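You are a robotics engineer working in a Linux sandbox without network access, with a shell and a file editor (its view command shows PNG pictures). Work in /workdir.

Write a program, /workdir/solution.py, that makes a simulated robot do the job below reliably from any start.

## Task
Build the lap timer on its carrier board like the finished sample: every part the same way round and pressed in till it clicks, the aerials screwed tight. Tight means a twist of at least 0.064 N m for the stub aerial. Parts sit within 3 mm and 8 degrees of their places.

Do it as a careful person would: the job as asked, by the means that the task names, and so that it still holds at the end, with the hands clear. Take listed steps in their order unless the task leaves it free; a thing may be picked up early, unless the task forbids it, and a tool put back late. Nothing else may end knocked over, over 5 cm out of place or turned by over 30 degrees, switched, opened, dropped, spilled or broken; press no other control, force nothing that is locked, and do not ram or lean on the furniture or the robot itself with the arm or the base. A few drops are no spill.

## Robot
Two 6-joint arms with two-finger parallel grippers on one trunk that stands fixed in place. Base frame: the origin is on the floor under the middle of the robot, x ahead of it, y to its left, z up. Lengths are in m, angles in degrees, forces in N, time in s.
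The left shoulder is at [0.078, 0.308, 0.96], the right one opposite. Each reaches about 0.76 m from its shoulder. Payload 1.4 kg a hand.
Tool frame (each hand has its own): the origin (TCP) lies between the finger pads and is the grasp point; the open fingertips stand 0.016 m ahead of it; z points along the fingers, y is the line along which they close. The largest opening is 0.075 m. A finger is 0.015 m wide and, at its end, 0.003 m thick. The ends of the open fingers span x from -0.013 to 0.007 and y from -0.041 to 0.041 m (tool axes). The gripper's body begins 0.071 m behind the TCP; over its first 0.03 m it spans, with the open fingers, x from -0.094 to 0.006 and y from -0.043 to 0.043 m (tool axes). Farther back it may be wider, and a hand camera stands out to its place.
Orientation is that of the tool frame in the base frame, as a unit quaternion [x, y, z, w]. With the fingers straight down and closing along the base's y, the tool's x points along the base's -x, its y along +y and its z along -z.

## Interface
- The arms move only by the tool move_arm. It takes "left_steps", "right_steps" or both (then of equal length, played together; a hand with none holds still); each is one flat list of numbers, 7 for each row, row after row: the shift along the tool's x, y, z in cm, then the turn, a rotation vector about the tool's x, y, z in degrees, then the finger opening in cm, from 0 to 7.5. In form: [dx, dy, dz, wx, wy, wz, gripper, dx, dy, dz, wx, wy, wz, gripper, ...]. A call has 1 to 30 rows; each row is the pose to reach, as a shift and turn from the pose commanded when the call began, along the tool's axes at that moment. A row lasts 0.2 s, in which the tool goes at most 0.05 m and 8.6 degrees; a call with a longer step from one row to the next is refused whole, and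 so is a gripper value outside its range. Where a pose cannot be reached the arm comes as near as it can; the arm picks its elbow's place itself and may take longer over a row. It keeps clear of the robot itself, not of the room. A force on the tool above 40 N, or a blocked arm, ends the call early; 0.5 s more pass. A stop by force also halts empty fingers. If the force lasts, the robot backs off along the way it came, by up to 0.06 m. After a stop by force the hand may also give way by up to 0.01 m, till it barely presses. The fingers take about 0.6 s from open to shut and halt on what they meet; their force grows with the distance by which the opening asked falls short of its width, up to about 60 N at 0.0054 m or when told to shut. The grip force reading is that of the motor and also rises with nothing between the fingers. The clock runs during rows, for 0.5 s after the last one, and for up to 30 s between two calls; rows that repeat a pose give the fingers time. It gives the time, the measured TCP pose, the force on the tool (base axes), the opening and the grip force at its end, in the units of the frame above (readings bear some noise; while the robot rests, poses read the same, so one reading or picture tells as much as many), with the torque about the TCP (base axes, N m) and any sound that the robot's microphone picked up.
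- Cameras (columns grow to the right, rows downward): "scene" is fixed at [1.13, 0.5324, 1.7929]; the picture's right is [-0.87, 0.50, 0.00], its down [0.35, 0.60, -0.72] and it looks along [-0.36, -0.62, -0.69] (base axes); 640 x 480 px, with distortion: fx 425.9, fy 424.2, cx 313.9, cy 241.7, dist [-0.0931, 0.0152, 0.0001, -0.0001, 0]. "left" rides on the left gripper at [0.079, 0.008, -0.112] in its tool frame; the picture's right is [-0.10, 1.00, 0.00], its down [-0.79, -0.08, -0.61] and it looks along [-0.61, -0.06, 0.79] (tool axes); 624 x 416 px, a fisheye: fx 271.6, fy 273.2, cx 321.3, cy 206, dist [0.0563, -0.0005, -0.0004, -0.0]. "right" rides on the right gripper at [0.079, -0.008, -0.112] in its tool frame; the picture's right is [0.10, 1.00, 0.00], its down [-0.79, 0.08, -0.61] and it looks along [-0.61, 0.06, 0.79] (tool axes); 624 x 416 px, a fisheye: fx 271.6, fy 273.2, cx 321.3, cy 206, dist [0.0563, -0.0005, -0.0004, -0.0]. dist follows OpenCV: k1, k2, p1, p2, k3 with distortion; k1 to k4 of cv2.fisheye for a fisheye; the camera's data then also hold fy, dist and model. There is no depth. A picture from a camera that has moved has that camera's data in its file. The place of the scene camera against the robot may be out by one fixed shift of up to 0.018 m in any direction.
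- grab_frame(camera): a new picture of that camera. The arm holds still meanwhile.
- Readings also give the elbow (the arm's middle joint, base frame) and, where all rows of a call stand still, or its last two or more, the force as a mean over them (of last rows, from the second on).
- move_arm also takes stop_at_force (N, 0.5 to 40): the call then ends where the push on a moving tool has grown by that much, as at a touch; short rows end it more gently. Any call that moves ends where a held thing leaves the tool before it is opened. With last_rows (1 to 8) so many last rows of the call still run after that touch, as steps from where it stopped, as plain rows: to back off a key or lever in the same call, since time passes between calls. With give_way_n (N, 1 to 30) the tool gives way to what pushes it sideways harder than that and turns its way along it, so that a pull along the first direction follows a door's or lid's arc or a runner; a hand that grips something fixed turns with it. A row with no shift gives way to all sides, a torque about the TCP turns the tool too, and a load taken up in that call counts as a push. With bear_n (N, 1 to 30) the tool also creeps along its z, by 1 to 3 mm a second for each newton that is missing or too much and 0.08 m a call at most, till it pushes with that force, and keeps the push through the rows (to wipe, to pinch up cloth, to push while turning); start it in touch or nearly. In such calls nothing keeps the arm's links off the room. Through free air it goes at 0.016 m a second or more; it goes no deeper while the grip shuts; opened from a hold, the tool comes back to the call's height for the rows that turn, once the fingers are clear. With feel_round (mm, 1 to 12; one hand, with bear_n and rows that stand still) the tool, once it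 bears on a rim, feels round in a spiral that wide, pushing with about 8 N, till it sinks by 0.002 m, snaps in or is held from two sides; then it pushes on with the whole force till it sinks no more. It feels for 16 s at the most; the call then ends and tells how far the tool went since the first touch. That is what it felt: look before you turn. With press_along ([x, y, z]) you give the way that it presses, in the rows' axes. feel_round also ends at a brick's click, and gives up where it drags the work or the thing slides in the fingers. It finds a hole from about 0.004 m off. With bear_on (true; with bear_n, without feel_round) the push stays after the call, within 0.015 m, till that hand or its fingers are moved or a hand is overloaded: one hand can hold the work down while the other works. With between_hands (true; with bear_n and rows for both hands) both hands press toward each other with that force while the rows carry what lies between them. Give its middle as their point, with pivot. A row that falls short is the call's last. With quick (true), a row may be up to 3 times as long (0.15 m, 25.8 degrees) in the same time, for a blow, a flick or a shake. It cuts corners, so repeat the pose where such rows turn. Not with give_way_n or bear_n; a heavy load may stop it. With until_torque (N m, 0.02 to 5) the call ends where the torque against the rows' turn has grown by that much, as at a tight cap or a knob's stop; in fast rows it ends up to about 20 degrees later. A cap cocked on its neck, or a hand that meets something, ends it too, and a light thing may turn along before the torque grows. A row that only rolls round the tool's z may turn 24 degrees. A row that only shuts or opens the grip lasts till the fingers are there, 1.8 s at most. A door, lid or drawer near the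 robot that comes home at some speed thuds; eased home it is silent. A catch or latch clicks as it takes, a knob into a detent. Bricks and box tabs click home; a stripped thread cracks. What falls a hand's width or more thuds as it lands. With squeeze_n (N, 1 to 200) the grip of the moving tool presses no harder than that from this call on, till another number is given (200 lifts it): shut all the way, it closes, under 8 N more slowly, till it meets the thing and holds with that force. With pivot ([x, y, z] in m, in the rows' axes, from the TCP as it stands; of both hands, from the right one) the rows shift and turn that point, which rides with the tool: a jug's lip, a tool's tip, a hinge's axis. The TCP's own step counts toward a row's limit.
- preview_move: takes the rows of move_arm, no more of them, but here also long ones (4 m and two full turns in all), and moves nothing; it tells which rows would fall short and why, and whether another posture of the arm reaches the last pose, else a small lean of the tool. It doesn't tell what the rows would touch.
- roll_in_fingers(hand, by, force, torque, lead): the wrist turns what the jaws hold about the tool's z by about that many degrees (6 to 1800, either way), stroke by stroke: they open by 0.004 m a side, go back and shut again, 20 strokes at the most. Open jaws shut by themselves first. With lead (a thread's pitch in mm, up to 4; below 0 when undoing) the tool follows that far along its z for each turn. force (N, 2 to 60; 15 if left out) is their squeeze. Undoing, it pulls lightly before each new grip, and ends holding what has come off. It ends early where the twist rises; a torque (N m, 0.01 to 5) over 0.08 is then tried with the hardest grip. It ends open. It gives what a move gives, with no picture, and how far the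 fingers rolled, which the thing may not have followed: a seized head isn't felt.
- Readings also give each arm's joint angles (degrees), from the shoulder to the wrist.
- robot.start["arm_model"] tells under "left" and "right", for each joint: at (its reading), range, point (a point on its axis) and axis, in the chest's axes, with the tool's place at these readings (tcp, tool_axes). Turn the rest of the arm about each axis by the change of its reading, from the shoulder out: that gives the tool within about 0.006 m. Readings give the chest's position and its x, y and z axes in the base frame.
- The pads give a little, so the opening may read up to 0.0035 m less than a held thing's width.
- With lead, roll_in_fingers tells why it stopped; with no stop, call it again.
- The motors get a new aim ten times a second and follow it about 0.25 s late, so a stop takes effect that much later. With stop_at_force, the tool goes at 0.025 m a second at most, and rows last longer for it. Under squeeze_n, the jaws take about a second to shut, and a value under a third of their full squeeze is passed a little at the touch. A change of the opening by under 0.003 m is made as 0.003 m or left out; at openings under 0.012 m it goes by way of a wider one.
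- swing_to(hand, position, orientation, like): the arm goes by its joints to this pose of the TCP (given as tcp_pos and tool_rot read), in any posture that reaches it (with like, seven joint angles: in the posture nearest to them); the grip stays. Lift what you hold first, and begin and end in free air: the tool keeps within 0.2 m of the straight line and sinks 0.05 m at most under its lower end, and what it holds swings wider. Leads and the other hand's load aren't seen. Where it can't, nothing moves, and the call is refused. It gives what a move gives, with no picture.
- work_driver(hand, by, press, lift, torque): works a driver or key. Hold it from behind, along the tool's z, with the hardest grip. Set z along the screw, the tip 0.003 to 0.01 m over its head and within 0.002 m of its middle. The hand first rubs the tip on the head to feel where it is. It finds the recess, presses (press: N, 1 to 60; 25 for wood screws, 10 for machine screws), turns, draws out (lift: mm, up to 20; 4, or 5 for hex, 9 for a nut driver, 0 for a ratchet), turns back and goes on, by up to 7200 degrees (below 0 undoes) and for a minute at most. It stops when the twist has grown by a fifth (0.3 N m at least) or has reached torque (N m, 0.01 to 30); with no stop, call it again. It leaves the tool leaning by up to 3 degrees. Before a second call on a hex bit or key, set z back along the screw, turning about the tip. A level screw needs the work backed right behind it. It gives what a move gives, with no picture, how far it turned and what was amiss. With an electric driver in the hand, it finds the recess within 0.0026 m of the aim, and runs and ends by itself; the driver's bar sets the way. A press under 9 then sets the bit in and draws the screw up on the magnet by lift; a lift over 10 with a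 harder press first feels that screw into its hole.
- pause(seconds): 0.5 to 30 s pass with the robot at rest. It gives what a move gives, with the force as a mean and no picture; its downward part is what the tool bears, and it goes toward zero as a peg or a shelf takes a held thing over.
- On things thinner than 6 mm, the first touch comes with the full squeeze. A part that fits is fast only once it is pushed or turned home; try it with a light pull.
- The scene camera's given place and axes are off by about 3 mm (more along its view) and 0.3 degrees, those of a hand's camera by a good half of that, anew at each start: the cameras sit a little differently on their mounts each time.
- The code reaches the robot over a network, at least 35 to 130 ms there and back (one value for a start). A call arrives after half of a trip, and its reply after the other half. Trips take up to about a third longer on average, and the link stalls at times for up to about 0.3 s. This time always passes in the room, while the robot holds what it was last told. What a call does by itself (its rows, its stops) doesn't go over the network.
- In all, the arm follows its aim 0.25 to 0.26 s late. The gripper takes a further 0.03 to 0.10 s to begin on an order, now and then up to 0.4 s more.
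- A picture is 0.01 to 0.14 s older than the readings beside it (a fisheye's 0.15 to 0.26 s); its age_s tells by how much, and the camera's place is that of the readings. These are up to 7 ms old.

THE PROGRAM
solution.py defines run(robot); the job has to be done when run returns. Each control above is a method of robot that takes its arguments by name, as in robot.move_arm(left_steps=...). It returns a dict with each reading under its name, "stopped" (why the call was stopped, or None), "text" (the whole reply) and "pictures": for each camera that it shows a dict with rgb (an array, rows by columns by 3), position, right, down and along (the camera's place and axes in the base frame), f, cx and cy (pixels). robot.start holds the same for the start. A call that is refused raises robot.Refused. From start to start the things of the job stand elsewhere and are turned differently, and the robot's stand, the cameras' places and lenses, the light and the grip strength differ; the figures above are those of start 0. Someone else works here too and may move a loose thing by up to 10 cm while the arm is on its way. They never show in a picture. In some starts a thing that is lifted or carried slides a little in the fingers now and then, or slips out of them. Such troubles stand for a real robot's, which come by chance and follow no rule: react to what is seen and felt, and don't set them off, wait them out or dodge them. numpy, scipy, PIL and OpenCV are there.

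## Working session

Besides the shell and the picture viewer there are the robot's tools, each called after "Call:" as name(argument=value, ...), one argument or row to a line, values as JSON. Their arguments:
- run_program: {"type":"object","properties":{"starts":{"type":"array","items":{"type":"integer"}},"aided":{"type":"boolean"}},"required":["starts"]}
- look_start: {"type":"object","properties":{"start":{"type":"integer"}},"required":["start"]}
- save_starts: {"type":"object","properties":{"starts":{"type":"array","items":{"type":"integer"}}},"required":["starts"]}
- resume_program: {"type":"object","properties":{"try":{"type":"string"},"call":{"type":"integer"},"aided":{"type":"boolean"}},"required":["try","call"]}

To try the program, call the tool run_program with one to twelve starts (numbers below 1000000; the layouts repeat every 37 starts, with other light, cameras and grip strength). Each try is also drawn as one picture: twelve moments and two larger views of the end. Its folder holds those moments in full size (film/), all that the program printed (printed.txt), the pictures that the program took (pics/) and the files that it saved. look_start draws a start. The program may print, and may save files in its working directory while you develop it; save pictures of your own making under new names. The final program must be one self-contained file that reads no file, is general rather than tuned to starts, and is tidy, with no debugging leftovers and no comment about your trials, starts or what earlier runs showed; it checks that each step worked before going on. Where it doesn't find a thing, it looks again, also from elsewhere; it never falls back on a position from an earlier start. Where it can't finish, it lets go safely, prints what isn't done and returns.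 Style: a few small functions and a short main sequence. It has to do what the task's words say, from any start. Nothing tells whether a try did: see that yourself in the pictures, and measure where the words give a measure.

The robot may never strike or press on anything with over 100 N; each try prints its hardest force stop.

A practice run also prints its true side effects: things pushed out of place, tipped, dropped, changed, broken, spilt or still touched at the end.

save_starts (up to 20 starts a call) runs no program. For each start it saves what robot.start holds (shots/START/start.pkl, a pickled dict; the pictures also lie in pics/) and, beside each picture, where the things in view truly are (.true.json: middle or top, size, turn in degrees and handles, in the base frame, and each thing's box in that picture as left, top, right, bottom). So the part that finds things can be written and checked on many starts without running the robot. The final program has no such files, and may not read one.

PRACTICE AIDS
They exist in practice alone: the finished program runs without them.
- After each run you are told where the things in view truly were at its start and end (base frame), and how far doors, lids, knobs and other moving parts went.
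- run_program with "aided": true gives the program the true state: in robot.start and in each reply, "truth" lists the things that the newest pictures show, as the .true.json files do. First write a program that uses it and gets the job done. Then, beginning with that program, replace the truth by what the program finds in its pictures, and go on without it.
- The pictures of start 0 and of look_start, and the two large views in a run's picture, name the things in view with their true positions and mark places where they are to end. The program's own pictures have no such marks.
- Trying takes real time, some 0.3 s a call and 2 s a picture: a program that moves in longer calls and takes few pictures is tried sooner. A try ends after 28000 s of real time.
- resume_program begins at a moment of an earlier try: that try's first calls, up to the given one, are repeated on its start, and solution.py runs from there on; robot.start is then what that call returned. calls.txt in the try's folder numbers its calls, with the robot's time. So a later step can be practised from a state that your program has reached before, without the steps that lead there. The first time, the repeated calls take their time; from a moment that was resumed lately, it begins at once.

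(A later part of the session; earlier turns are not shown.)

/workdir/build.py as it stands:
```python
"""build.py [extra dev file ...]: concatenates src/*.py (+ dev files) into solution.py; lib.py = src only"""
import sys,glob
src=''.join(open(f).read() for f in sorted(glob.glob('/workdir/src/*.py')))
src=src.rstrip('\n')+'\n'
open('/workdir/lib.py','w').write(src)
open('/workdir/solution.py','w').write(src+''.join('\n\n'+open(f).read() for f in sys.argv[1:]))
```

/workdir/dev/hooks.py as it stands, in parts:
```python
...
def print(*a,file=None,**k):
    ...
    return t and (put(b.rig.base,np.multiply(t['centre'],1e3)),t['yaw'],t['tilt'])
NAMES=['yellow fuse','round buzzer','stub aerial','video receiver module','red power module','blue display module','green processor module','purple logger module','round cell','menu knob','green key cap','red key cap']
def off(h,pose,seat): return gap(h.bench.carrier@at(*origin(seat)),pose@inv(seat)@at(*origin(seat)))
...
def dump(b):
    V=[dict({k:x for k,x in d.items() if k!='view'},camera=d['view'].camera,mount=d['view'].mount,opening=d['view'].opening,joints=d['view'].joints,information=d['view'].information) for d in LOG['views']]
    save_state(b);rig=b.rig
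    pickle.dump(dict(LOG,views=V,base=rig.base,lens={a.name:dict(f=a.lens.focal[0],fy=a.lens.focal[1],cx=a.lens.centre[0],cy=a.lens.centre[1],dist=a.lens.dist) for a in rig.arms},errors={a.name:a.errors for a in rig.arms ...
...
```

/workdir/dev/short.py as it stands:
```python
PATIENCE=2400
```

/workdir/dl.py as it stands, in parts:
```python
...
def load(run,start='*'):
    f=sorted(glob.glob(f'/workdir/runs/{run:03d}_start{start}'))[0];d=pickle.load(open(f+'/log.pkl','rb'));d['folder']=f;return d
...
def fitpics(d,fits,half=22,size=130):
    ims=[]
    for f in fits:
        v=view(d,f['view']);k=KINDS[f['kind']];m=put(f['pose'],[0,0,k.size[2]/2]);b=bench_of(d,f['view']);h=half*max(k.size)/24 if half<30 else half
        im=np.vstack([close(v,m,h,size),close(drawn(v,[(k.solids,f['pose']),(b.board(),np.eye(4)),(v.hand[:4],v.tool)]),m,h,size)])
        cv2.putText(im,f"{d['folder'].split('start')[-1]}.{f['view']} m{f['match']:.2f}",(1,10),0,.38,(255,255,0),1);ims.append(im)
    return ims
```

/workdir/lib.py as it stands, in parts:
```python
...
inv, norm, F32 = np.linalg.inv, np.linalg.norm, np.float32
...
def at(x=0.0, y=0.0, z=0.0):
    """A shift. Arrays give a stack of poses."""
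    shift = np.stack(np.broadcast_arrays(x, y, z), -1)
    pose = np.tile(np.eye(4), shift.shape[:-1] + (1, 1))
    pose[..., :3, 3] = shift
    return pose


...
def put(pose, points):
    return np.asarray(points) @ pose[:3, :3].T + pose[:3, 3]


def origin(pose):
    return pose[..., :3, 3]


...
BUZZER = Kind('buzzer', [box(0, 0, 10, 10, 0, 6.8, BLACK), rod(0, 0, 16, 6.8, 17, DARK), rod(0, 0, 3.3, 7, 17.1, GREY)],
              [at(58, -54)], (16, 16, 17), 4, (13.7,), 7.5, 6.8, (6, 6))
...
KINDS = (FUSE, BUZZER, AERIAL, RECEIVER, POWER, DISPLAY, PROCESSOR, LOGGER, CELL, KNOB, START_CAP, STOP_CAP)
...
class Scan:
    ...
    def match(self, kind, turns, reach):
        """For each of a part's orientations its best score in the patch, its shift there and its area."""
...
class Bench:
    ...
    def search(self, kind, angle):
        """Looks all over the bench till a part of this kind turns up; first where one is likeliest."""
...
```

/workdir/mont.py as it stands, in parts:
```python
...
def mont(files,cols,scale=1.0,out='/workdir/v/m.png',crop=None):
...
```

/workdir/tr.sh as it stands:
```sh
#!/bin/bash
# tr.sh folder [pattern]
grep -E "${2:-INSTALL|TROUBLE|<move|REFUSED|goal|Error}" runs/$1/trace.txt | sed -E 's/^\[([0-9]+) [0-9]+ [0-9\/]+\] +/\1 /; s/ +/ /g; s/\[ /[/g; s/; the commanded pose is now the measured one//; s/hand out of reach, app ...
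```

```bash
cd /workdir; ./tr.sh 028_start76 'take |SPIN|goal|PUSH|HOOKED|TROUBLE|ON |AT ' 190 | awk '$1>=84 && $1<=240'
```

```text
88 TROUBLE the buzzer is not where it was 
90 take buzzer [-140.3 -491.1 -3.2] yaw 27 tilt 1 q0.43 right p19 y-63 l-0 cost 1.9
99 SPIN buzzer [-138.4 -490.4 26.6] yaw 18 tilt 2 q0.43 (array([-126.4, -480.8, 27.4]), -158.0, 1)
99 goal SEAT ('p20 y99 l-0', 'slack 30')
102 AT [1.4 -1.5 13.9 -7.2 6.1 5. ] raw [1.8 -2.7 15. -7.9 5.9 5.1] slip [2.3 -0.6 0.1 -1. -0.8 -3.3] m0.75 
102 SPIN buzzer [60.3 -54.4 22.3] yaw -175 tilt 9 q0.43 (array([68.1, -50.4, 25.4]), 4.0, 8)
105 ON [1.4 -4. 7.4 -6.1 6.3 -5.1] raw [0.9 -1.9 5.4 -5.5 6.4 -5.1] slip [-0.4 -0.2 4.1 -2.7 -0.1 -8. ] m0.77 want z7.8
105 SPIN buzzer [60.4 -57.2 15.8] yaw 175 tilt 9 q0.43 (array([67.1, -50.4, 15.4]), -1.0, 8)
109 HOOKED [1. 1.] [-0. 0.] [0.9 -3. 6. -0.5 -0.4 -0.6]
110 PUSH 21 False [1. -0.5 7.2 -0.2 -0.6 0. ]
111 PUSH 28 False [1.6 -0. 7.3 0.8 0. -0.2]
116 AT [1.7 0.7 10.9 5.5 5.7 6. ] raw [1.7 0.7 10.8 4.9 5.4 6. ] slip [-0.4 -0.4 4. -2.8 -0.8 -8. ] m0.82 
116 SPIN buzzer [60.6 -54. 19.3] yaw -174 tilt 8 q0.43 (array([68.1, -47.4, 19.4]), 10.0, 10)
116 ABANDON w14.4 [63.9 -55.8 31.5]
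118 goal stage (array([-107. , -386. , -5.6]), 'p21 y-82 l-0', 'slack 40')
124 TROUBLE the buzzer cannot go in as it is held 
126 take buzzer [-106.9 -388.3 2.6] yaw -2 tilt 0 q0.57 right p20 y28 l0 cost 1.9
135 SPIN buzzer [-106.2 -385.1 32.4] yaw 6 tilt 2 q0.57 (array([-97.2, -380.3, 33.4]), -176.0, 1)
135 goal SEAT ('p21 y-68 l-0', 'slack 22')
138 AT [0.9 -0.5 13.3 6.4 5.5 -0.4] raw [1. -0.7 13. 7.4 5.8 -0.4] slip [2.8 0.7 0. 3. -1.7 7.2] m0.76 
138 SPIN buzzer [59.7 -55.5 21.7] yaw -91 tilt 8 q0.57 (array([65. , -44.4, 24.4]), 88.0, 7)
141 ON [-0.7 2.4 7.5 6.3 6.9 -5.2] raw [-0.2 1.2 6. 7.1 7.3 -5.2] slip [0.4 0.6 3.5 1.1 -2.6 2.4] m0.64 want z7.8
141 SPIN buzzer [58.3 -52.5 15.9] yaw -96 tilt 9 q0.57 (array([66. , -44.4, 15.4]), 88.0, 7)
145 HOOKED [1. -1.] [0. -0.] [-0.5 0.9 1.9 0.3 0.2 -1. ]
146 PUSH 21 False [0.1 0.7 3. 0.4 -0.2 -0.9]
147 PUSH 28 False [0. 0.5 3. 0.5 0.2 -0.8]
152 AT [1.3 0.8 12.4 6.5 5.5 11. ] raw [1.4 0.6 12.2 6.7 5.6 11. ] slip [0.5 0.7 3.6 2.9 -2.7 7.1] m0.85 
152 SPIN buzzer [60.2 -54.1 20.8] yaw -79 tilt 9 q0.57 (array([67.1, -46.4, 20.4]), 100.0, 6)
152 ABANDON w14.4 [60.3 -49.9 33.8]
154 goal stage (array([-106. , -387. , -5.6]), 'p23 y22 l-0', 'slack 15')
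160 TROUBLE the buzzer cannot go in as it is held 
162 take buzzer [-106.3 -386.1 3.1] yaw 33 tilt 0 q0.81 right p20 y-12 l-0 cost 2.0
171 SPIN buzzer [-105. -386.8 32.7] yaw 1 tilt 0 q0.81 (array([-95.2, -380.3, 33.4]), 178.0, 1)
171 goal SEAT ('p19 y-13 l-0', 'slack 40')
174 AT [-0.5 0.7 13.4 -6.2 7.2 -0.4] raw [-1.2 0.9 13.9 -5.9 8.6 -0.5] slip [1.4 -3.7 0.3 -10.8 -0. -29.7] m0.89 
174 SPIN buzzer [58.5 -52.4 21.8] yaw -1 tilt 10 q0.81 (array([63. , -44.5, 23.4]), 177.0, 10)
177 ON [-2.6 2.4 7.6 -6. 6.8 0. ] raw [-1.1 1.9 6.1 -6. 7.7 0. ] slip [0.7 -2.6 2.3 -11.1 -0.8 -29.4] m0.85 want z7.8
177 SPIN buzzer [56.4 -50.7 16. ] yaw -0 tilt 9 q0.81 (array([63. , -42.5, 15.4]), 177.0, 8)
181 HOOKED [1. 1.] [0. -0.] [0.6 -0.8 1. -0.2 0.2 -0.3]
182 PUSH 21 False [1.4 -0.7 1.6 -0.3 -0.1 -0. ]
183 PUSH 28 False [0.8 0.2 2.2 0.1 -0.1 0.2]
188 AT [-1. -2.6 12.7 6.1 6.8 -4. ] raw [-0.2 -2.6 11.8 6.1 7.3 -4. ] slip [0.1 -3.4 2.1 -14.8 -1.2 -38.6] m0.88 
188 SPIN buzzer [57.9 -57.5 21.1] yaw -4 tilt 9 q0.81 (array([63.1, -49.5, 20.4]), -175.0, 8)
191 ON [-2.2 -2.9 7.8 4.5 7.3 -18.7] raw [-3. -3. 8.4 4.2 7.9 -18.6] slip [-1.5 -3.4 3.4 -24. -1.6 -61.7] m0.80 want z7.8
191 SPIN buzzer [56.8 -57.7 16.2] yaw -18 tilt 9 q0.81 (array([64.1, -49.5, 15.4]), -165.0, 7)
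195 HOOKED [1. -1.] [2. -0.3] [-0.6 0. 6.4 0.4 0.6 5.8]
196 PUSH 21 False [2. 1.3 7.8 0.3 -0.7 6. ]
197 PUSH 28 False [2. 1.8 7.2 0.7 -0.1 6.2]
202 AT [-0.9 3.6 12.3 -7.4 -4.2 24.5] raw [-1.1 3.5 12.4 -7.5 -3.9 24.4] slip [0.1 -2.2 2.9 -13.4 -2.1 -33.4] m0.90 
202 SPIN buzzer [56.2 -49.5 20.7] yaw 25 tilt 8 q0.81 (array([64. , -41.5, 20.4]), -151.0, 10)
205 ON [-0.3 1.4 7.9 -6.1 -4.8 3.9] raw [-1.8 1.8 8.6 -5.7 -3.8 3.9] slip [0.6 -1.7 2.4 -10. -3.2 -24.1] m0.76 want z7.8
205 SPIN buzzer [57. -51.7 16.3] yaw 4 tilt 8 q0.81 (array([64. , -43.5, 16.4]), 179.0, 11)
209 HOOKED [-1. 1.] [-2. 0.3] [-0.5 0.6 4.8 -0.2 -0.4 -5.9]
210 PUSH 21 False [1. -0.9 5.6 -0.3 -0.2 -5.7]
211 PUSH 28 False [-0. 1.1 5.8 0.4 0. -5.5]
216 AT [-0.6 -2.3 12.8 6.5 -5.6 -10. ] raw [-0.9 -2.3 12.9 6.5 -5.6 -10. ] slip [0.4 -2.5 2.7 -13.7 -3.1 -33.4] m0.90 
216 SPIN buzzer [56.5 -57.2 21.2] yaw -10 tilt 9 q0.81 (array([64.1, -49.5, 20.4]), 173.0, 11)
219 ON [-1. -2.2 7.9 7.5 -4. -29.7] raw [-2.2 -2.1 8.6 7.6 -3.7 -29.7] slip [-1.4 -4.2 3.1 -24.8 -3. -61.2] m0.78 want z7.8
219 SPIN buzzer [56.2 -57.1 16.3] yaw -30 tilt 8 q0.81 (array([63.1, -49.5, 16.4]), -176.0, 11)
223 HOOKED [-1. -1.] [0. -0.] [0.4 0.1 5.4 -0.1 -0. -0.1]
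224 PUSH 21 False [1.8 -0. 6.6 0.1 -0.7 -0.1]
225 PUSH 28 False [0.9 1.1 6.3 0.7 -0.2 0.3]
227 ABANDON w14.2 [52.5 -53.8 36.2]
229 goal stage (array([-107. , -386. , -5.6]), 'p24 y-69 l0', 'slack 35')
235 TROUBLE the buzzer did not go into its socket 
237 take buzzer [-107.1 -389.5 2.7] yaw 37 tilt 0 q0.56 right p20 y-98 l-0 cost 2.0
```

```bash
cd /workdir; ./tr.sh 028_start76 'take|goal|PUSH|HOOKED|TROUBLE|ON |AT |FREE|<' 150 | awk '$1>=1040'; echo; ./tr.sh 028_start231 'take|goal|PUSH|HOOKED|TROUBLE|ON |AT |FREE|<' 150 | awk '$1>=1084 && $1<1161'
```

```text
1042 take processor [-83.5 -430.2 3. ] yaw 2 tilt 1 q0.56 right p-1 y2 l-0 cost 1.8
1049 FREE True 10.7
1051 taken w20.7 slip [0.7 -0.1 -2.1 -0.3 0.3 0.2]
1051 goal SEAT ('p0 y-0 l0', 'slack 31')
1054 AT [4.7 1.4 14.2 -4.4 5. -0.9] raw [5. 1.4 13.8 -4.3 4. -0.9] slip [0.6 -0.2 -2. -0.1 1.3 0. ] m0.78 
1057 ON [-0.2 2. 9.9 -4.2 6.3 0.2] raw [0.2 2. 9.2 -4.3 5.7 0.2] slip [-0.1 -0.1 -1.3 -0.2 1.9 0. ] m0.79 want z9.9
1061 HOOKED [1. 1.] [0. 0.] [1.7 0.3 3.7 0.2 -0.4 -0.3]
1062 <move_arm> {'heard': 'snap'}
1062 PUSH 21 True [1. -0.3 0.3 -0. -0.2 -0.1]
1067 take logger [-74.1 -283. 1.3] yaw -24 tilt 0 q0.75 right p-0 y66 l-0 cost 1.3
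1074 FREE True 10.5
1076 taken w22.9 slip [0.9 -0.2 0.1 -0.3 -1.2 0.4]
1076 goal SEAT ('p0 y90 l0', 'slack 33')
1079 AT [5.5 -1.5 12.4 -5.3 7.2 -0.7] raw [5.6 -1.9 12.9 -6. 7.1 -0.7] slip [0.8 -0.1 0.1 -0.4 -1.9 0.4] m0.72 
1082 ON [2.4 -1.2 8.6 -5.1 8.3 0.1] raw [2.3 -0.8 7.8 -6.1 8.2 0.1] slip [0.1 0.1 1.5 -0.5 -2.9 0.4] m0.65 want z8.7
1086 HOOKED [1. 1.] [-0. 0.] [1.8 -1.3 6.2 -0. -0.1 -0.3]
1087 PUSH 21 False [0.5 -0.7 7.2 -0.2 -0.5 -0.1]
1088 PUSH 28 False [1. 0.4 5.2 0. -0.2 0.1]
1090 FREE True 11.3
1093 AT [2.4 -0.4 14.2 2.8 7.8 -0. ] raw [2.5 -0.9 14.7 1.9 7.7 0.1] slip [0.2 0.2 1.6 -0.6 -3.7 0.4] m0.71 
1096 ON [2.3 0.2 8.8 3.7 7.9 0.1] raw [2.6 -0.9 10. 3.5 7.7 0.2] slip [0.4 0. 1.2 -0.7 -4. 0.5] m0.75 want z8.7
1100 HOOKED [1. -1.] [-0.2 2. ] [0.2 1.9 6. 0.1 0.3 -0.4]
1101 PUSH 21 False [1.5 0.2 6.7 0.3 0. -0.2]
1102 PUSH 28 False [1. 0.9 6.8 0.4 0.2 -0. ]
1104 FREE True 10.0
1107 AT [-2.8 0.6 13.7 -4. -7.9 -0.2] raw [-2.8 0.4 14.1 -4.1 -7.9 -0.2] slip [0.4 -0. 1.3 -0.7 -4.2 0.5] m0.69 
1110 ON [-2.4 -0.6 8.6 -4.3 -8.3 0.1] raw [-2.4 -0.8 8.9 -4.3 -8.4 0.3] slip [0.4 -0. 1.4 -0.8 -4.1 0.6] m0.65 want z8.6
1114 HOOKED [-1. 1.] [0.2 -2. ] [2. -5.1 6.4 -0.6 -0.2 -0.2]
1115 PUSH 21 False [1.7 -4.2 6.9 -0.8 -0.3 -0.1]
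1116 PUSH 28 False [1.6 -3.7 7. -0.5 0. -0.2]
1118 FREE True 9.5
1121 AT [-2.8 0.4 14.3 4.2 -8.1 -0.3] raw [-2.8 0.1 14.7 4.3 -8.2 -0.3] slip [0.3 -0.1 1.5 -0.9 -4. 0.6] m0.69 
1124 ON [-2.8 -0.8 8.6 3.9 -8. 0.3] raw [-2.8 -1.4 9.3 4. -8.1 0.3] slip [0.5 -0. 1.2 -0.9 -3.9 0.6] m0.65 want z8.6
1128 HOOKED [-1. -1.] [-0. 0.] [0.7 -0.7 4.5 -0.4 0.2 -0.3]
1129 PUSH 21 False [1.2 -1.6 4.2 -0.3 -0.4 -0.2]
1130 PUSH 28 False [0.7 -0.3 4.4 -0.3 0.1 -0.2]
1132 FREE True 9.5
1132 ABANDON w22.9 [-33.3 4.5 41.7]
1134 FREE True 10.9
1134 goal stage (array([-103. , -392. , -5.6]), 'p0 y-120 l0', 'slack 33')
1140 TROUBLE the logger did not go into its socket 

1087 take processor [-139.7 -5.8 -3.8] yaw 23 tilt 0 q0.61 left p-0 y-67 l-0 cost 1.3
1094 FREE True 10.0
1096 taken w47.1 slip [1.3 0.1 1.5 0.3 -0.6 0.1]
1096 goal SEAT ('p0 y-92 l0', 'slack 38')
1099 AT [2.5 -0.4 11.2 -4.1 6.6 0.4] raw [2.6 -0.4 11.4 -4.8 6.7 0.6] slip [1.3 0.2 1.7 0.3 0.1 0.3] m0.81 
1102 ON [2.8 0.9 9.8 -4.2 7.2 0.3] raw [2.7 0.5 9.3 -4.4 7.2 0.6] slip [0.7 0.1 2.5 0.3 0.3 0.5] m0.79 want z9.9
1106 HOOKED [1. 1.] [-0. -0.] [0.8 0.7 3.9 -0.2 0.6 0.1]
1107 <move_arm> {'heard': 'snap'}
1107 PUSH 21 True [0.8 0. 0.7 0.2 -0.1 0.1]
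1112 take logger [-97.5 -75.5 -5.1] yaw 87 tilt 1 q0.66 left p4 y-3 l0 cost 2.5
1119 FREE True 8.9
1121 taken w22.6 slip [1.3 0.1 -0.9 0.3 0.3 -0.1]
1121 goal SEAT ('p5 y-92 l0', 'slack 40')
1124 AT [3.4 -0.4 10.9 -4.1 8. 0.2] raw [3.4 -0.4 10.9 -4.8 7.9 0.1] slip [0.9 0.1 -1.1 0.3 0.9 -0.2] m0.56 
1127 ON [2.9 2. 8.6 -4.2 8.2 -0. ] raw [2.6 0.8 7.2 -4.8 8.1 -0.2] slip [-0.1 0. 0.4 0.4 1.4 -0.4] m0.59 want z8.7
1131 HOOKED [1. 1.] [-0. -0.] [0.3 0.4 4.4 -0. 0.6 -0.4]
1132 PUSH 21 False [1.1 1.3 3.2 0.6 0. -0. ]
1133 PUSH 28 False [0.9 1. 3.4 1. 0.1 -0.4]
1135 FREE False 1.2
1136 PUSH 21 False [1. 1.7 3.1 0.6 0.2 -0.2]
1137 PUSH 28 False [1. 1.7 2.9 0.9 -0.1 -0.2]
1139 FREE True 5.8
1142 AT [-2.8 1.1 9.3 -3.7 -7.7 -0.4] raw [-2.7 0.5 8.6 -3.9 -7.9 -0.5] slip [0.1 0. 0.3 0.5 1.7 -0.5] m0.66 
1145 ON [-2.1 0.7 8.6 -4.4 -7.6 -0.1] raw [-2.1 0.1 8. -5. -7.7 -0.2] slip [0.2 -0. 0.2 0.6 2.2 -0.6] m0.69 want z8.6
1149 HOOKED [-1. 1.] [0.1 2. ] [0.4 0.8 5.7 -0.2 0.5 -0.6]
1150 PUSH 21 False [1. -0.6 2.2 -0. 0. -0.1]
1151 PUSH 28 False [1.5 0.6 2.2 0.6 -0.1 -0.2]
1153 FREE False 1.6
1154 PUSH 21 False [1.4 0.6 2.6 0.2 0.2 -0.2]
1155 PUSH 28 False [1.3 0.4 2.1 0.6 0.2 -0.2]
1157 FREE False 1.5
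```

```bash
cd /workdir; ./tr.sh 028_start153 'take|goal|PUSH|HOOKED|TROUBLE|ON |AT |FREE|<' 150 | awk '$1>=900 && $1<996'; echo; ./tr.sh 028_start191 'take|goal|PUSH|HOOKED|TROUBLE|ON |AT |FREE|<' 150 | awk '$1>=1000 && $1<1085'
```

```text
903 take logger [-144.9 -429.4 -5. ] yaw -148 tilt 19 q0.75 right p19 y32 l-2 cost 11.1
910 FREE True 13.2
912 taken w20.9 slip [-0.4 0.2 1.4 0.4 1.8 -0.5]
912 goal stage (array([-103. , -200. , -5.6]), 'p0 y-30 l0', 'slack 41')
921 take logger [-102. -198.8 1.3] yaw 151 tilt 0 q0.69 left p0 y61 l0 cost 1.3
928 FREE True 7.5
930 taken w23.0 slip [1.4 0.1 0.9 -0.1 -1.1 0.2]
930 goal SEAT ('p0 y-90 l0', 'slack 29')
933 AT [1.5 -0.6 13.3 -3. 7.7 -0.1] raw [1.6 -0.1 13.6 -1.1 7.7 -0.1] slip [1.7 -0.1 1.1 -0.1 -1.8 0.3] m0.46 
936 ON [3.1 2.4 8.5 -3.4 8. 0.1] raw [2.6 0.8 6.3 -1.9 7.8 -0.2] slip [0.5 -0.2 3.5 -0.1 -2.2 0.2] m0.42 want z8.7
940 HOOKED [1. 1.] [-0. -0.] [0.4 -1. 6.5 -0.3 0.1 -0.4]
941 PUSH 21 False [1.2 -0.7 7.3 0.2 -0.9 -0.2]
942 PUSH 28 False [1.7 0.7 7.1 0.8 -1. -0.2]
944 FREE True 9.8
947 AT [1.2 -0.4 13.6 5.1 7.6 0. ] raw [1.2 -0.1 13.7 7.1 7.5 -0.2] slip [0.3 -0.1 3.3 -0. -3.1 0.2] m0.49 
947 ABANDON w23.0 [-28.2 3.1 39.8]
949 FREE True 8.1
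949 goal stage (array([-103. , -200. , -5.6]), 'p0 y60 l0', 'slack 16')
955 TROUBLE the logger cannot go in as it is held 
957 take logger [-103. -197.6 1.5] yaw 150 tilt 0 q0.64 left p0 y-120 l0 cost 1.3
964 FREE True 9.6
966 taken w23.0 slip [-0.2 0.2 0.7 -0.1 -0.6 0.1]
966 goal SEAT ('p0 y90 l0', 'slack 13')
969 AT [0.9 0.9 10.9 -4.7 8. 0.3] raw [1. 0.3 11.7 -6.3 7.9 0.5] slip [-0.4 0.2 0.5 -0.1 -2.1 0.1] m0.76 
972 ON [1.8 -1.3 8.5 -4.4 8.3 -0.1] raw [1.6 0. 6.3 -5.1 8.4 -0.3] slip [-2.2 -0. 3.3 0. -2.8 -0.2] m0.69 want z8.7
976 HOOKED [1. 1.] [0. 0.] [14.1 1.6 5.8 0. -2.9 0.5]
977 PUSH 21 False [14.9 0.2 5.9 -0.2 -3.2 0.6]
978 PUSH 28 False [15.2 0.5 0.9 0.2 -3. 0.5]
980 FREE False 1.4
981 PUSH 21 False [14.8 0.6 0.2 0.1 -3. 0.5]
982 PUSH 28 False [14.9 0.7 0.6 0.2 -2.9 0.5]
984 FREE False 1.5
985 PUSH 21 False [15. 0.7 0.6 0.1 -3. 0.6]
986 PUSH 28 False [14.8 0.8 0.7 0.1 -3.3 0.8]
988 FREE False 1.1
989 PUSH 21 False [14.7 0.6 0.7 0.2 -3.2 0.8]
990 PUSH 28 False [14.7 0.5 0.4 0.1 -2.8 0.6]
992 FREE False 1.4

1001 ON [1.5 0.9 8.7 -3.7 8. -0. ] raw [1.6 1. 8.7 -3. 7.9 -0.2] slip [1.2 -0. 1.6 0.2 -3.2 -0.3] m0.53 want z8.7
1005 HOOKED [1. 1.] [-0. -0.] [0.2 -0. 5.1 -0.1 0.3 -0.4]
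1006 PUSH 21 False [1.1 0.6 6.1 0.2 -0.5 0.1]
1007 PUSH 28 False [1.5 2.1 5.7 0.8 -0.8 -0.1]
1009 FREE True 9.9
1012 AT [0.6 -2.2 11.9 4.8 8. -0.1] raw [0.7 -1.8 12. 6.9 7.8 -0.4] slip [1.4 -0. 1.6 0.3 -4.1 -0.4] m0.48 
1015 ON [3.2 0.2 8.7 3.9 7.7 -0.2] raw [3.1 -0.1 8.1 4.6 7.6 -0.6] slip [1.1 -0.1 2.4 0.3 -4.4 -0.5] m0.45 want z8.7
1019 HOOKED [1. -1.] [-0.2 -2. ] [0.1 -0.9 5.5 0.2 -0.1 -0.3]
1020 PUSH 21 False [1. -0.8 6.5 0.2 -0.5 -0.1]
1021 PUSH 28 False [1.4 1.1 5.9 0.8 -0.5 0. ]
1023 FREE True 10.3
1026 AT [-4. 0.7 14.3 -3.8 -7.6 -0.1] raw [-3.9 -0. 13.5 -3.8 -7.7 -0.1] slip [0.9 -0.3 2. 0.4 -4.4 -0.5] m0.56 
1029 ON [-2.2 -0.4 8.6 -4.7 -8.1 0.2] raw [-2.2 -0.7 8.3 -5.1 -8.1 0.3] slip [0.7 -0.3 1.9 0.4 -4. -0.4] m0.67 want z8.6
1033 HOOKED [-1. 1.] [0.2 2. ] [-0.2 2. 5.4 0.3 0.1 -0.3]
1034 PUSH 21 False [1.1 2.2 6.5 0.3 -0.4 0.3]
1035 PUSH 28 False [1.2 2.7 6. 1. -0.5 0.1]
1037 FREE True 9.8
1040 AT [-3. -0.8 13.8 4.6 -8.3 -0.2] raw [-3. -0.9 13.6 5.1 -8.5 -0.3] slip [1.1 -0.1 2.1 0.5 -4.3 -0.5] m0.57 
1043 ON [-3.9 0.7 8.5 4. -8.1 0. ] raw [-3.8 0.2 7.6 4.5 -8.2 -0. ] slip [0.6 -0.2 2.8 0.7 -4.8 -0.5] m0.60 want z8.6
1047 HOOKED [-1. -1.] [-0. -0.] [0.2 1.5 5.6 0.3 -0.2 -0.2]
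1048 PUSH 21 False [0.2 0.2 6.1 0.3 -0.3 0. ]
1049 PUSH 28 False [1. 1.8 6.5 1. -0.7 0.1]
1051 FREE True 9.5
1051 ABANDON w22.8 [-32.4 7.5 42.4]
1053 FREE True 8.4
1053 goal stage (array([-141. , -111. , -11.6]), 'p0 y-90 l0', 'slack 25')
1059 TROUBLE the logger did not go into its socket 
1061 take logger [-139.4 -111.7 -5.5] yaw -0 tilt 0 q0.78 left p-0 y-0 l0 cost 1.8
1068 FREE True 9.9
1070 taken w21.1 slip [2.4 0.3 0.9 0.1 -0.7 -0.1]
1070 goal SEAT ('p0 y-0 l0', 'slack 16')
1073 AT [0.3 -2.9 13.5 4.8 -8.8 0.1] raw [0.9 -2.9 13. 4.9 -9.5 0.1] slip [2.2 0.3 0.6 0.2 0.1 -0.1] m0.71 
1076 ON [-2.5 -2.6 8.3 3.9 -8.8 0.2] raw [-0.9 -2.6 6.7 3.9 -9.7 0.2] slip [0.2 0.1 2.6 0.2 0.9 -0.1] m0.65 want z8.5
1080 HOOKED [-1. -1.] [0. -0.] [1. 0.2 5.4 0.1 -0.4 -0.4]
1081 <move_arm> {'heard': 'snap'}
1081 PUSH 21 True [0.4 -0.1 0.8 -0. -0.1 -0.1]
```

```bash
cd /workdir; cat > st.py <<'EOF'
import re,glob,sys,collections
import numpy as np
R=collections.defaultdict(list)
for f in sorted(glob.glob('runs/0[2-9]*/trace.txt')):
    if int(f[5:8])<int(sys.argv[1]): continue
    kind=None;cur=None
    for l in open(f):
        m=re.match(r'\[(\d+) (\d+) (\d+)/(\d+)\] +(.*)',l)
        if not m: continue
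        n,t,w,c,r=m.groups()
        if r.startswith('take '): kind=r[5:].split('[')[0].strip()
        elif r.startswith('taken'): width=r.split()[1]
        elif r.startswith('goal SEAT') and 'None' not in r:
            p,y=map(int,re.search(r"p(-?\d+) y(-?\d+)",r).groups());cur=[f[5:8]+'.'+f.split('start')[1].split('/')[0]+'@'+n,p,y,width,''];R[kind].append(cur)
        elif r.startswith('ON '): cur[4]+=' z%.1f'%float(re.search(r'slip \[([^\]]*)',r).group(1).split()[2])
        elif r.startswith('HOOKED'): cur[4]+=' h%.0f'%float(re.findall(r'\[([^\]]*)',r)[2].split()[2])
        elif r.startswith('PUSH'):
            w=r.split();z=float(re.findall(r'\[([^\]]*)',r)[0].split()[2]);cur[4]+=('!' if w[1]=='21' else '!!') if w[2]=='True' else '' if w[1]=='21' else 'x%.0f'%z
for k in sys.argv[2:]:
    for kk in R:
        if k in kk:
            print(kk)
            for c in sorted(R[kk],key=lambda c:abs(abs(c[2])-90)): print('  ',*c)
EOF
python st.py 23 logger display power receiver | cut -c1-110 | awk '{printf "%-75s%s", $0, (NR%2?"":"\n")}'
```

```text
logger                                                                        025.9@160 0 -90 w23.1  z2.5 h5 z2.7x7 z3.1 h7 z3.0x7 z3.6 h7 z3.7x8 z3.8 h7 z3.6x8 z3.3 h6 z3.8x8 z4.5 h7 z
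   028.153@930 0 -90 w23.0  z3.5 h6x7                                         028.153@966 0 90 w23.0  z3.3 h6x1x1x1x0                                 
   028.191@995 0 -90 w22.8  z1.6 h5x6 z2.4 h6x6 z1.9 h5x6 z2.8 h6x6           028.76@1076 0 90 w22.9  z1.5 h6x5 z1.2 h6x7 z1.4 h6x7 z1.2 h4x4         
   028.231@1121 5 -92 w22.6  z0.4 h4x3x3 z0.2 h6x2x2                          023.7@247 27 1 w20.9                                                    
   023.0@191 25 0 w20.7                                                       025.0@176 20 0 w20.7  z-1.1 h4 z-1.1x0                                  
   025.7@149 25 0 w20.9  z-0.3 h5 z-0.2x0                                     028.191@1070 0 0 w21.1  z2.6 h5!                                        
display                                                                       028.114@883 15 -90 w24.8  z2.9 h6x6 z4.1 h7x8 z3.5 h5x6 z4.0 h6x7       
   028.37@1248 -15 -89 w24.9  z-0.5 h2x4 z2.2 h3x-1x-1x-1                     028.231@1070 10 -2 w38.7  z2.1 h4!                                      
   023.0@85 22 -1 w38.9                                                       023.7@119 38 -1 w38.8                                                   
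   028.37@1209 20 1 w38.9  z1.1 h1x2                                          028.38@817 10 -1 w38.9  z2.6 h4!                                        
   024.0@99 21 0 w38.9                                                        025.0@91 20 0 w38.9  z2.7 h5 z2.3x2                                     
   025.6@96 24 0 w38.7  z0.3 h-2 z0.5x6 z3.5 h5 z3.1x0                        025.7@92 39 0 w38.8  z0.3 h4 z-0.2x0                                    
   025.9@92 16 0 w38.9  z3.6 h5 z3.3x0                                        028.114@959 10 0 w38.9  z3.3 h7x7 z-0.6 h1!!                            
   028.153@860 35 0 w38.8  z1.6 h2!                                           028.191@910 25 0 w38.9  z3.4 h4!                                        
   028.76@1026 0 0 w38.9  z3.6 h4!                                         power module                                                               
   028.231@1045 10 -2 w18.9  z0.5 h4!                                         023.0@64 13 1 w18.9                                                     
   023.7@78 29 1 w18.9                                                        028.37@1184 15 1 w18.7  z1.3 h4!                                        
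   028.38@775 5 -1 w18.9  z1.6 h5!                                            025.0@64 15 0 w18.9  z-0.9 h5 z-1.3x1                                   
   025.6@49 15 0 w18.9  z2.2 h6 z2.1x7 z2.1 h7 z2.0x4                         025.7@50 29 0 w18.9  z-0.4 h4 z0.1x2                                    
   025.9@64 4 0 w18.9  z-2.4 h5 z-2.8x-0                                      028.114@857 15 0 w19.1  z2.1 h5!!                                       
   028.153@834 10 0 w18.8  z0.8 h6!                                           028.191@884 15 0 w18.8  z1.9 h5!                                        
   028.76@1001 5 0 w18.9  z2.2 h4!                                         video receiver                                                             
   028.231@936 20 -2 w22.9  z2.2 h7x7 z2.3 h4!                                028.231@976 20 -2 w22.9  z0.1 h4!                                       
   028.231@1019 20 -2 w22.9  z3.0 h5!                                         028.393@888 40 2 w22.9  z-0.5 h4!                                       
   025.5@84 15 -1 w23.0  z1.6 h6 z1.5x2                                       028.37@975 30 1 w22.8  z-0.0 h4!                                        
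   028.37@1019 30 1 w22.8                                                     028.37@1040 30 1 w22.8  z0.0 h3!                                        
   028.37@1112 25 1 w22.8  z0.5 h4!                                           028.37@1158 20 1 w22.8  z1.8 h4!                                        
   028.38@641 30 -1 w22.9  z0.8 h4!                                           028.38@667 30 -1 w22.9  z-0.2 h4!                                       
   028.38@692 15 -1 w22.9  z0.6 h7x8 z0.9 h5!                                 028.38@749 20 -1 w22.9  z-0.1 h5!                                       
   028.434@756 15 -1 w23.1  z0.7 h6x7 z0.9 h7x8 z0.7 h5!                      028.434@809 10 -1 w22.9  z0.1 h5!                                       
   028.434@835 20 -1 w22.7  z1.5 h4!                                          028.434@881 10 -1 w22.7  z1.0 h1x3x3x3 z1.0 h7x8                        
   028.434@1036 45 1 w22.7  z2.4 h4x6 z2.0 h4x5 z2.2 h6x5 z2.3 h4x5           025.10@127 40 0 w22.8  z0.8 h10 z0.8x8 z0.9 h4 z1.0x0                   
   025.14@272 51 0 w22.8  z0.8 h8 z0.8x11 z0.7 h5 z0.6x7 z2.1 h2 z1.9x7 z1.5 h14 z1.3x9 z1.0 h17 z0.9x11 z0.6    028.114@672 25 0 w22.8  z1.2 h6x7 z0.9 h5!                              
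   028.114@742 10 0 w22.9  z2.1 h6!                                           028.114@768 30 0 w22.8  z1.4 h4!                                        
   028.114@812 5 0 w22.9  z3.5 h5!                                            028.153@678 45 0 w22.8  z1.3 h2!                                        
   028.153@721 10 0 w23.0  z2.4 h5!                                           028.153@765 20 0 w22.8  z1.6 h5!                                        
   028.153@809 5 0 w23.0  z3.9 h5!                                            028.191@765 20 0 w22.8  z1.6 h5!                                        
   028.191@790 10 0 w23.1  z0.8 h5!                                           028.191@816 25 0 w22.8  z0.8 h4!                                        
   028.191@859 10 0 w22.8  z2.3 h5!                                           028.231@910 5 0 w22.9  z0.8 h5!                                         
   028.269@850 40 0 w22.8  z0.6 h3!                                           028.269@875 50 0 w22.8  z0.3 h4!                                        
   028.269@900 35 0 w22.8  z0.7 h4!                                           028.76@833 0 0 w22.9  z2.1 h4!                                          
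   028.76@875 10 0 w22.9  z-0.7 h4!                                           028.76@917 20 0 w22.9  z2.3 h5!                                         
   028.76@959 20 0 w22.9  z1.5 h4!                                         
```

```bash
cd /workdir; cat > st2.py <<'EOF'
import re,glob,sys,collections
import numpy as np
np.set_printoptions(precision=1,suppress=True,linewidth=200)
R=collections.defaultdict(list)
V=lambda r:[np.array(x.split(),float) for x in re.findall(r'\[([^\]]*)',r)]
for f in sorted(glob.glob('runs/028*/trace.txt')):
    for l in open(f):
        m=re.match(r'\[(\d+) (\d+) (\d+)/(\d+)\] +(.*)',l)
        if not m: continue
        n,t,w,c,r=m.groups()
        if r.startswith('take '): kind=r[5:].split('[')[0].strip()
        elif r.startswith('taken'): s0=V(r)[0]
        elif r.startswith('goal SEAT') and 'None' not in r: p,y=map(int,re.search(r"p(-?\d+) y(-?\d+)",r).groups())
        elif r.startswith('AT '): at=V(r)
        elif r.startswith('ON '): on=V(r);want=float(r.split('z')[-1])
        elif r.startswith('HOOKED'): hk=V(r)
        elif r.startswith('PUSH') and 'True' in r and kind!='cell':
            z=V(r)[0];R[kind].append([p,s0[2],at[2][2],on[2][2],want-on[1][2],want-on[0][2],z[2],z[0],z[1],hk[2][2]])
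print('p slip0 slipAT slipON want-raw want-est feltz feltx felty hookz')
for k,v in R.items():
    v=np.array(v);print(k,len(v),'\n mean',v.mean(0),'\n sd  ',v.std(0))
    if len(v)>20: print(v[np.argsort(v[:,4])][::2]);print(np.polyfit(v[:,4],v[:,6],1))
EOF
python st2.py
```

```text
p slip0 slipAT slipON want-raw want-est feltz feltx felty hookz
fuse 10 
 mean [30.5 -0.7 -0.8  0.2  1.2  0.3  0.9  1.8  0.2  4.3] 
 sd   [29.5  1.   1.   1.2  0.7  0.3  0.8  2.2  1.   0.8]
buzzer 10 
 mean [32.   0.1  0.8  1.9  1.6  1.   1.   1.2 -0.5  0.6] 
 sd   [11.2  0.8  1.1  2.   1.5  1.6  0.8  1.2  0.7  0.9]
video receiver 35 
 mean [21.1  0.   0.2  1.2  0.5  0.1  0.8  0.9 -0.   4.3] 
 sd   [11.7  0.8  0.8  1.1  0.7  0.1  0.4  0.7  0.7  0.7]
[[25.  -0.   1.2  0.9 -0.7 -0.1  1.2  1.6  1.   4.9]
 [20.  -0.1  0.4  1.5 -0.4  0.1  0.4  1.8  0.2  4.3]
 [20.   1.1  1.2  1.8 -0.3  0.1  1.1  0.1  0.4  3.8]
 [20.  -0.1 -0.2 -0.1 -0.1  0.   0.8  0.5  1.5  4.6]
 [10.  -0.5 -0.6  0.1  0.   0.1  1.3  1.3 -0.1  4.6]
 [40.   0.   0.1  0.6  0.   0.2  1.1  1.6  0.   3.3]
 [50.  -0.4 -0.4  0.3  0.2  0.1  0.7  0.6 -0.2  4.1]
 [10.  -0.6 -0.2  0.8  0.3  0.1  0.1  1.1 -0.8  5. ]
 [15.  -0.2  0.8  0.7  0.5  0.   0.8  0.8 -0.2  4.9]
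 [20.  -0.7 -0.7  0.1  0.6  0.1  1.   0.6 -0.4  4.4]
 [20.   0.4  0.3  1.5  0.6  0.2  0.5  0.8 -0.5  4.4]
 [30.  -0.7 -0.7  0.8  0.7  0.2  1.5  0.2 -0.2  3.7]
 [20.   0.3  0.1  3.   0.9  0.2  1.2 -0.2  0.9  4.7]
 [25.  -0.7 -0.7  0.5  1.   0.1  0.7  0.6 -1.2  3.6]
 [30.  -0.8 -0.7  1.4  1.1  0.2  0.9  1.1 -0.8  3.5]
 [20.   0.2  0.1  1.6  1.2  0.2  0.6  1.2  0.7  5.4]
 [ 5.   2.   2.   3.9  1.6  0.2  0.8  0.5  0.1  4.9]
 [ 5.   1.1  1.1  3.5  2.2  0.3  1.7  0.   0.4  5.3]]
[0.1 0.8]
power module 7 
 mean [10.7 -0.6 -0.6  1.5  1.5  0.2  0.8  1.  -0.2  4.8] 
 sd   [4.2 0.6 0.6 0.6 1.1 0.1 0.5 0.4 0.5 0.6]
display 6 
 mean [15.   0.1 -0.6  2.1  2.6  1.5 -0.1 -0.7 -0.2  3.4] 
 sd   [11.5  0.9  1.8  1.4  3.9  2.7  1.2  1.9  1.2  1.2]
processor 5 
 mean [20.   0.1  0.4  1.4  0.5  0.2  0.9  0.7 -0.5  4.5] 
 sd   [16.7  1.3  1.4  1.7  0.4  0.1  0.6  0.5  0.6  0.6]
logger 1 
 mean [ 0.   0.9  0.6  2.6  1.8  0.2  0.8  0.4 -0.1  5.4] 
 sd   [0. 0. 0. 0. 0. 0. 0. 0. 0. 0.]
```

```bash
cd /workdir; export OMP_NUM_THREADS=1 OPENBLAS_NUM_THREADS=1; python build.py dev/hooks.py dev/short.py; cat > b1.py <<'EOF'
from dl import *
ims=[];S=[]
for st in (76,231,310,434,153,349,191,37,114):
    d=load(28,st);seen={}
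    for f in d['fits']:
        if KINDS[f['kind']] is BUZZER and f['match']>.5: seen[f['view']]=f
    for i,f in seen.items():
        V=d['views'][i];T=[t for t in V['truth'] or [] if t['name']=='round buzzer']
        m=put(f['pose'],[0,0,8.5])
        T=[t for t in T if norm(put(V['base'],np.multiply(t['centre'],1e3))-m)<25]
        if not T: continue
        yaw=np.degrees(np.arctan2(f['pose'][1,0],f['pose'][0,0]));e=(yaw-T[0]['yaw']+45)%90-45
        los=m-origin(V['camera']);el=np.degrees(np.arccos(-los@f['pose'][:3,2]/norm(los)))
        S.append(dict(st=st,f=f,view=i,e=e,el=el,dist=norm(los),held=V['opening']<17,true=T[0]['yaw'],tilt=T[0]['tilt'],az=np.degrees(np.arctan2(los[1],los[0]))))
pickle.dump(S,open('buz.pkl','wb'))
print(len(S))
for h in (0,1):
  for lo,hi in ((0,45),(45,55),(55,65),(65,75),(75,100)):
    e=np.array([s['e'] for s in S if s['held']==h and lo<=s['el']<hi and s['tilt']<20])
    if len(e): print(h,lo,hi,len(e),np.percentile(abs(e),[50,75,90]).round(0),np.mean([s['dist'] for s in S if s['held']==h and lo<=s['el']<hi]).round())
D={}
for s in S[::5][:40]:
    d=D.setdefault(s['st'],None) or load(28,s['st']);D[s['st']]=d
    im=fitpics(d,[s['f']],20,120)[0];cv2.putText(im,'e%.0f el%.0f'%(s['e'],s['el']),(1,132),0,.4,(0,0,255),1);ims.append(im)
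mont(ims,10)
EOF
python b1.py; cat mont.py
```

```text
import sys,cv2,numpy as np
def mont(files,cols,scale=1.0,out='/workdir/v/m.png',crop=None):
    ims=[]
    for f in files:
        im=cv2.imread(f) if isinstance(f,str) else f
        if crop: im=im[crop[1]:crop[3],crop[0]:crop[2]]
        if scale!=1: im=cv2.resize(im,None,fx=scale,fy=scale,interpolation=cv2.INTER_CUBIC if scale>1 else cv2.INTER_AREA)
        im=np.ascontiguousarray(im)
        if isinstance(f,str): cv2.putText(im,f.split('/')[-1][:-4],(3,12),0,0.45,(0,255,255),1)
        ims.append(im)
    H=max(i.shape[0] for i in ims);W=max(i.shape[1] for i in ims)
    ims=[cv2.copyMakeBorder(i,0,H-i.shape[0],0,W-i.shape[1],0) for i in ims]
    while len(ims)%cols: ims.append(np.zeros_like(ims[0]))
    cv2.imwrite(out,np.vstack([np.hstack(ims[i:i+cols]) for i in range(0,len(ims),cols)]))
if __name__=='__main__':
    mont(sys.argv[3:],int(sys.argv[1]),float(sys.argv[2]))Traceback (most recent call last):
  File "/workdir/b1.py", line 4, in <module>
    d=load(28,st);seen={}
  File "/workdir/dl.py", line 11, in load
    f=sorted(glob.glob(f'/workdir/runs/{run:03d}_start{start}'))[0];d=pickle.load(open(f+'/log.pkl','rb'));d['folder']=f;return d
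                                                                                  ~~~~^^^^^^^^^^^^^^^^^^^
FileNotFoundError: [Errno 2] No such file or directory: '/workdir/runs/028_start310/log.pkl'
```

View /workdir/v/m.png

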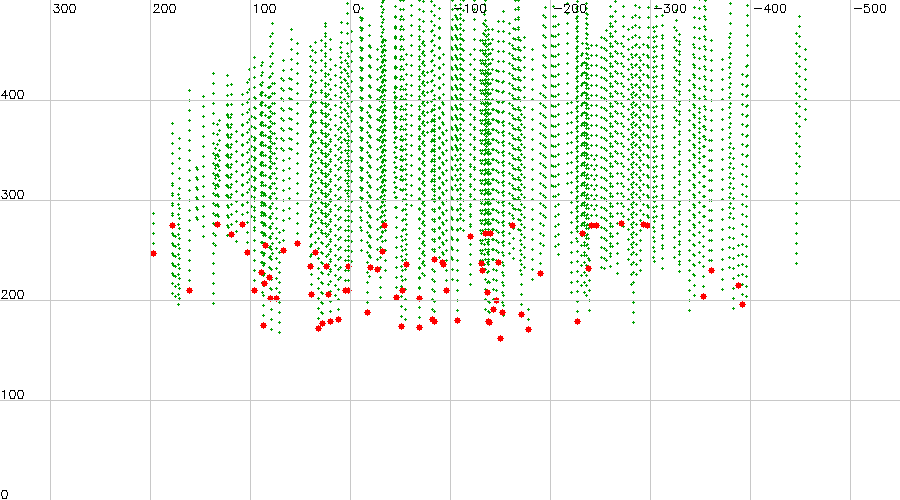

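```bash
cd /workdir; for s in 310 38 269 393; do echo == $s; ls runs/028_start$s; tail -c 600 runs/028_start$s/printed.txt; tail -2 runs/028_start$s/calls.txt | cut -c1-200; tail -1 runs/028_start$s/trace.txt | cut -c1-100; done; free -m; nproc; dmesg 2>/dev/null | tail -5; cat /sys/fs/cgroup/memory.max /sys/fs/cgroup/memory.events /sys/fs/cgroup/memory.peak 2>/dev/null
```

```text
== 310
calls.txt
film
film.png
pics
printed.txt
solution.py
trace.txt
770 1546.4 s move_arm
771 1548.4 s move_arm
[768 1543 3215/400]    ON [ 0.3  2.6  5.1  2.3 -8.4  0.7] raw [ 1.1  2.8  5.2  2.5 -8.7  0.8] slip [
== 38
pics
printed.txt
solution.py
trace.txt
[833 1805 4210/287]    locate v119 m-0.25 moved [-1.  -2.  -0.1 -0.1  0.  10.2] reg [ 1.7  1.7  0.6 
== 269
pics
printed.txt
solution.py
trace.txt
[939 1864 4541/434]    locate v133 m0.27 moved [ 1.8 -0.8  0.   0.1  0.2  1.6] reg [ 5.6  0.   0.4  
== 393
pics
printed.txt
solution.py
trace.txt
[902 1911 4217/301] INSTALL video receiver [30. 27.  0.]
               total        used        free      shared  buff/cache   available
Mem:            3984         371        3452          13         391        3613
Swap:              0           0           0
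2tail: cannot open 'runs/028_start38/calls.txt' for reading: No such file or directory
tail: cannot open 'runs/028_start269/calls.txt' for reading: No such file or directory
tail: cannot open 'runs/028_start393/calls.txt' for reading: No such file or directory
```

```bash
cd /workdir; export OMP_NUM_THREADS=1 OPENBLAS_NUM_THREADS=1; sed -i 's/(76,231,310,434/(76,231,434/' b1.py; python b1.py
```

```text
196
0 0 45 49 [ 6. 20. 36.] 183.0
0 45 55 28 [2. 5. 6.] 186.0
0 55 65 4 [1. 3. 5.] 315.0
0 65 75 3 [3. 3. 4.] 158.0
1 0 45 2 [13. 18. 21.] 151.0
1 45 55 62 [ 4.  6. 11.] 150.0
1 55 65 24 [ 3.  7. 10.] 148.0
1 65 75 8 [0. 2. 6.] 151.0
1 75 100 13 [ 2.  5. 10.] 149.0
```

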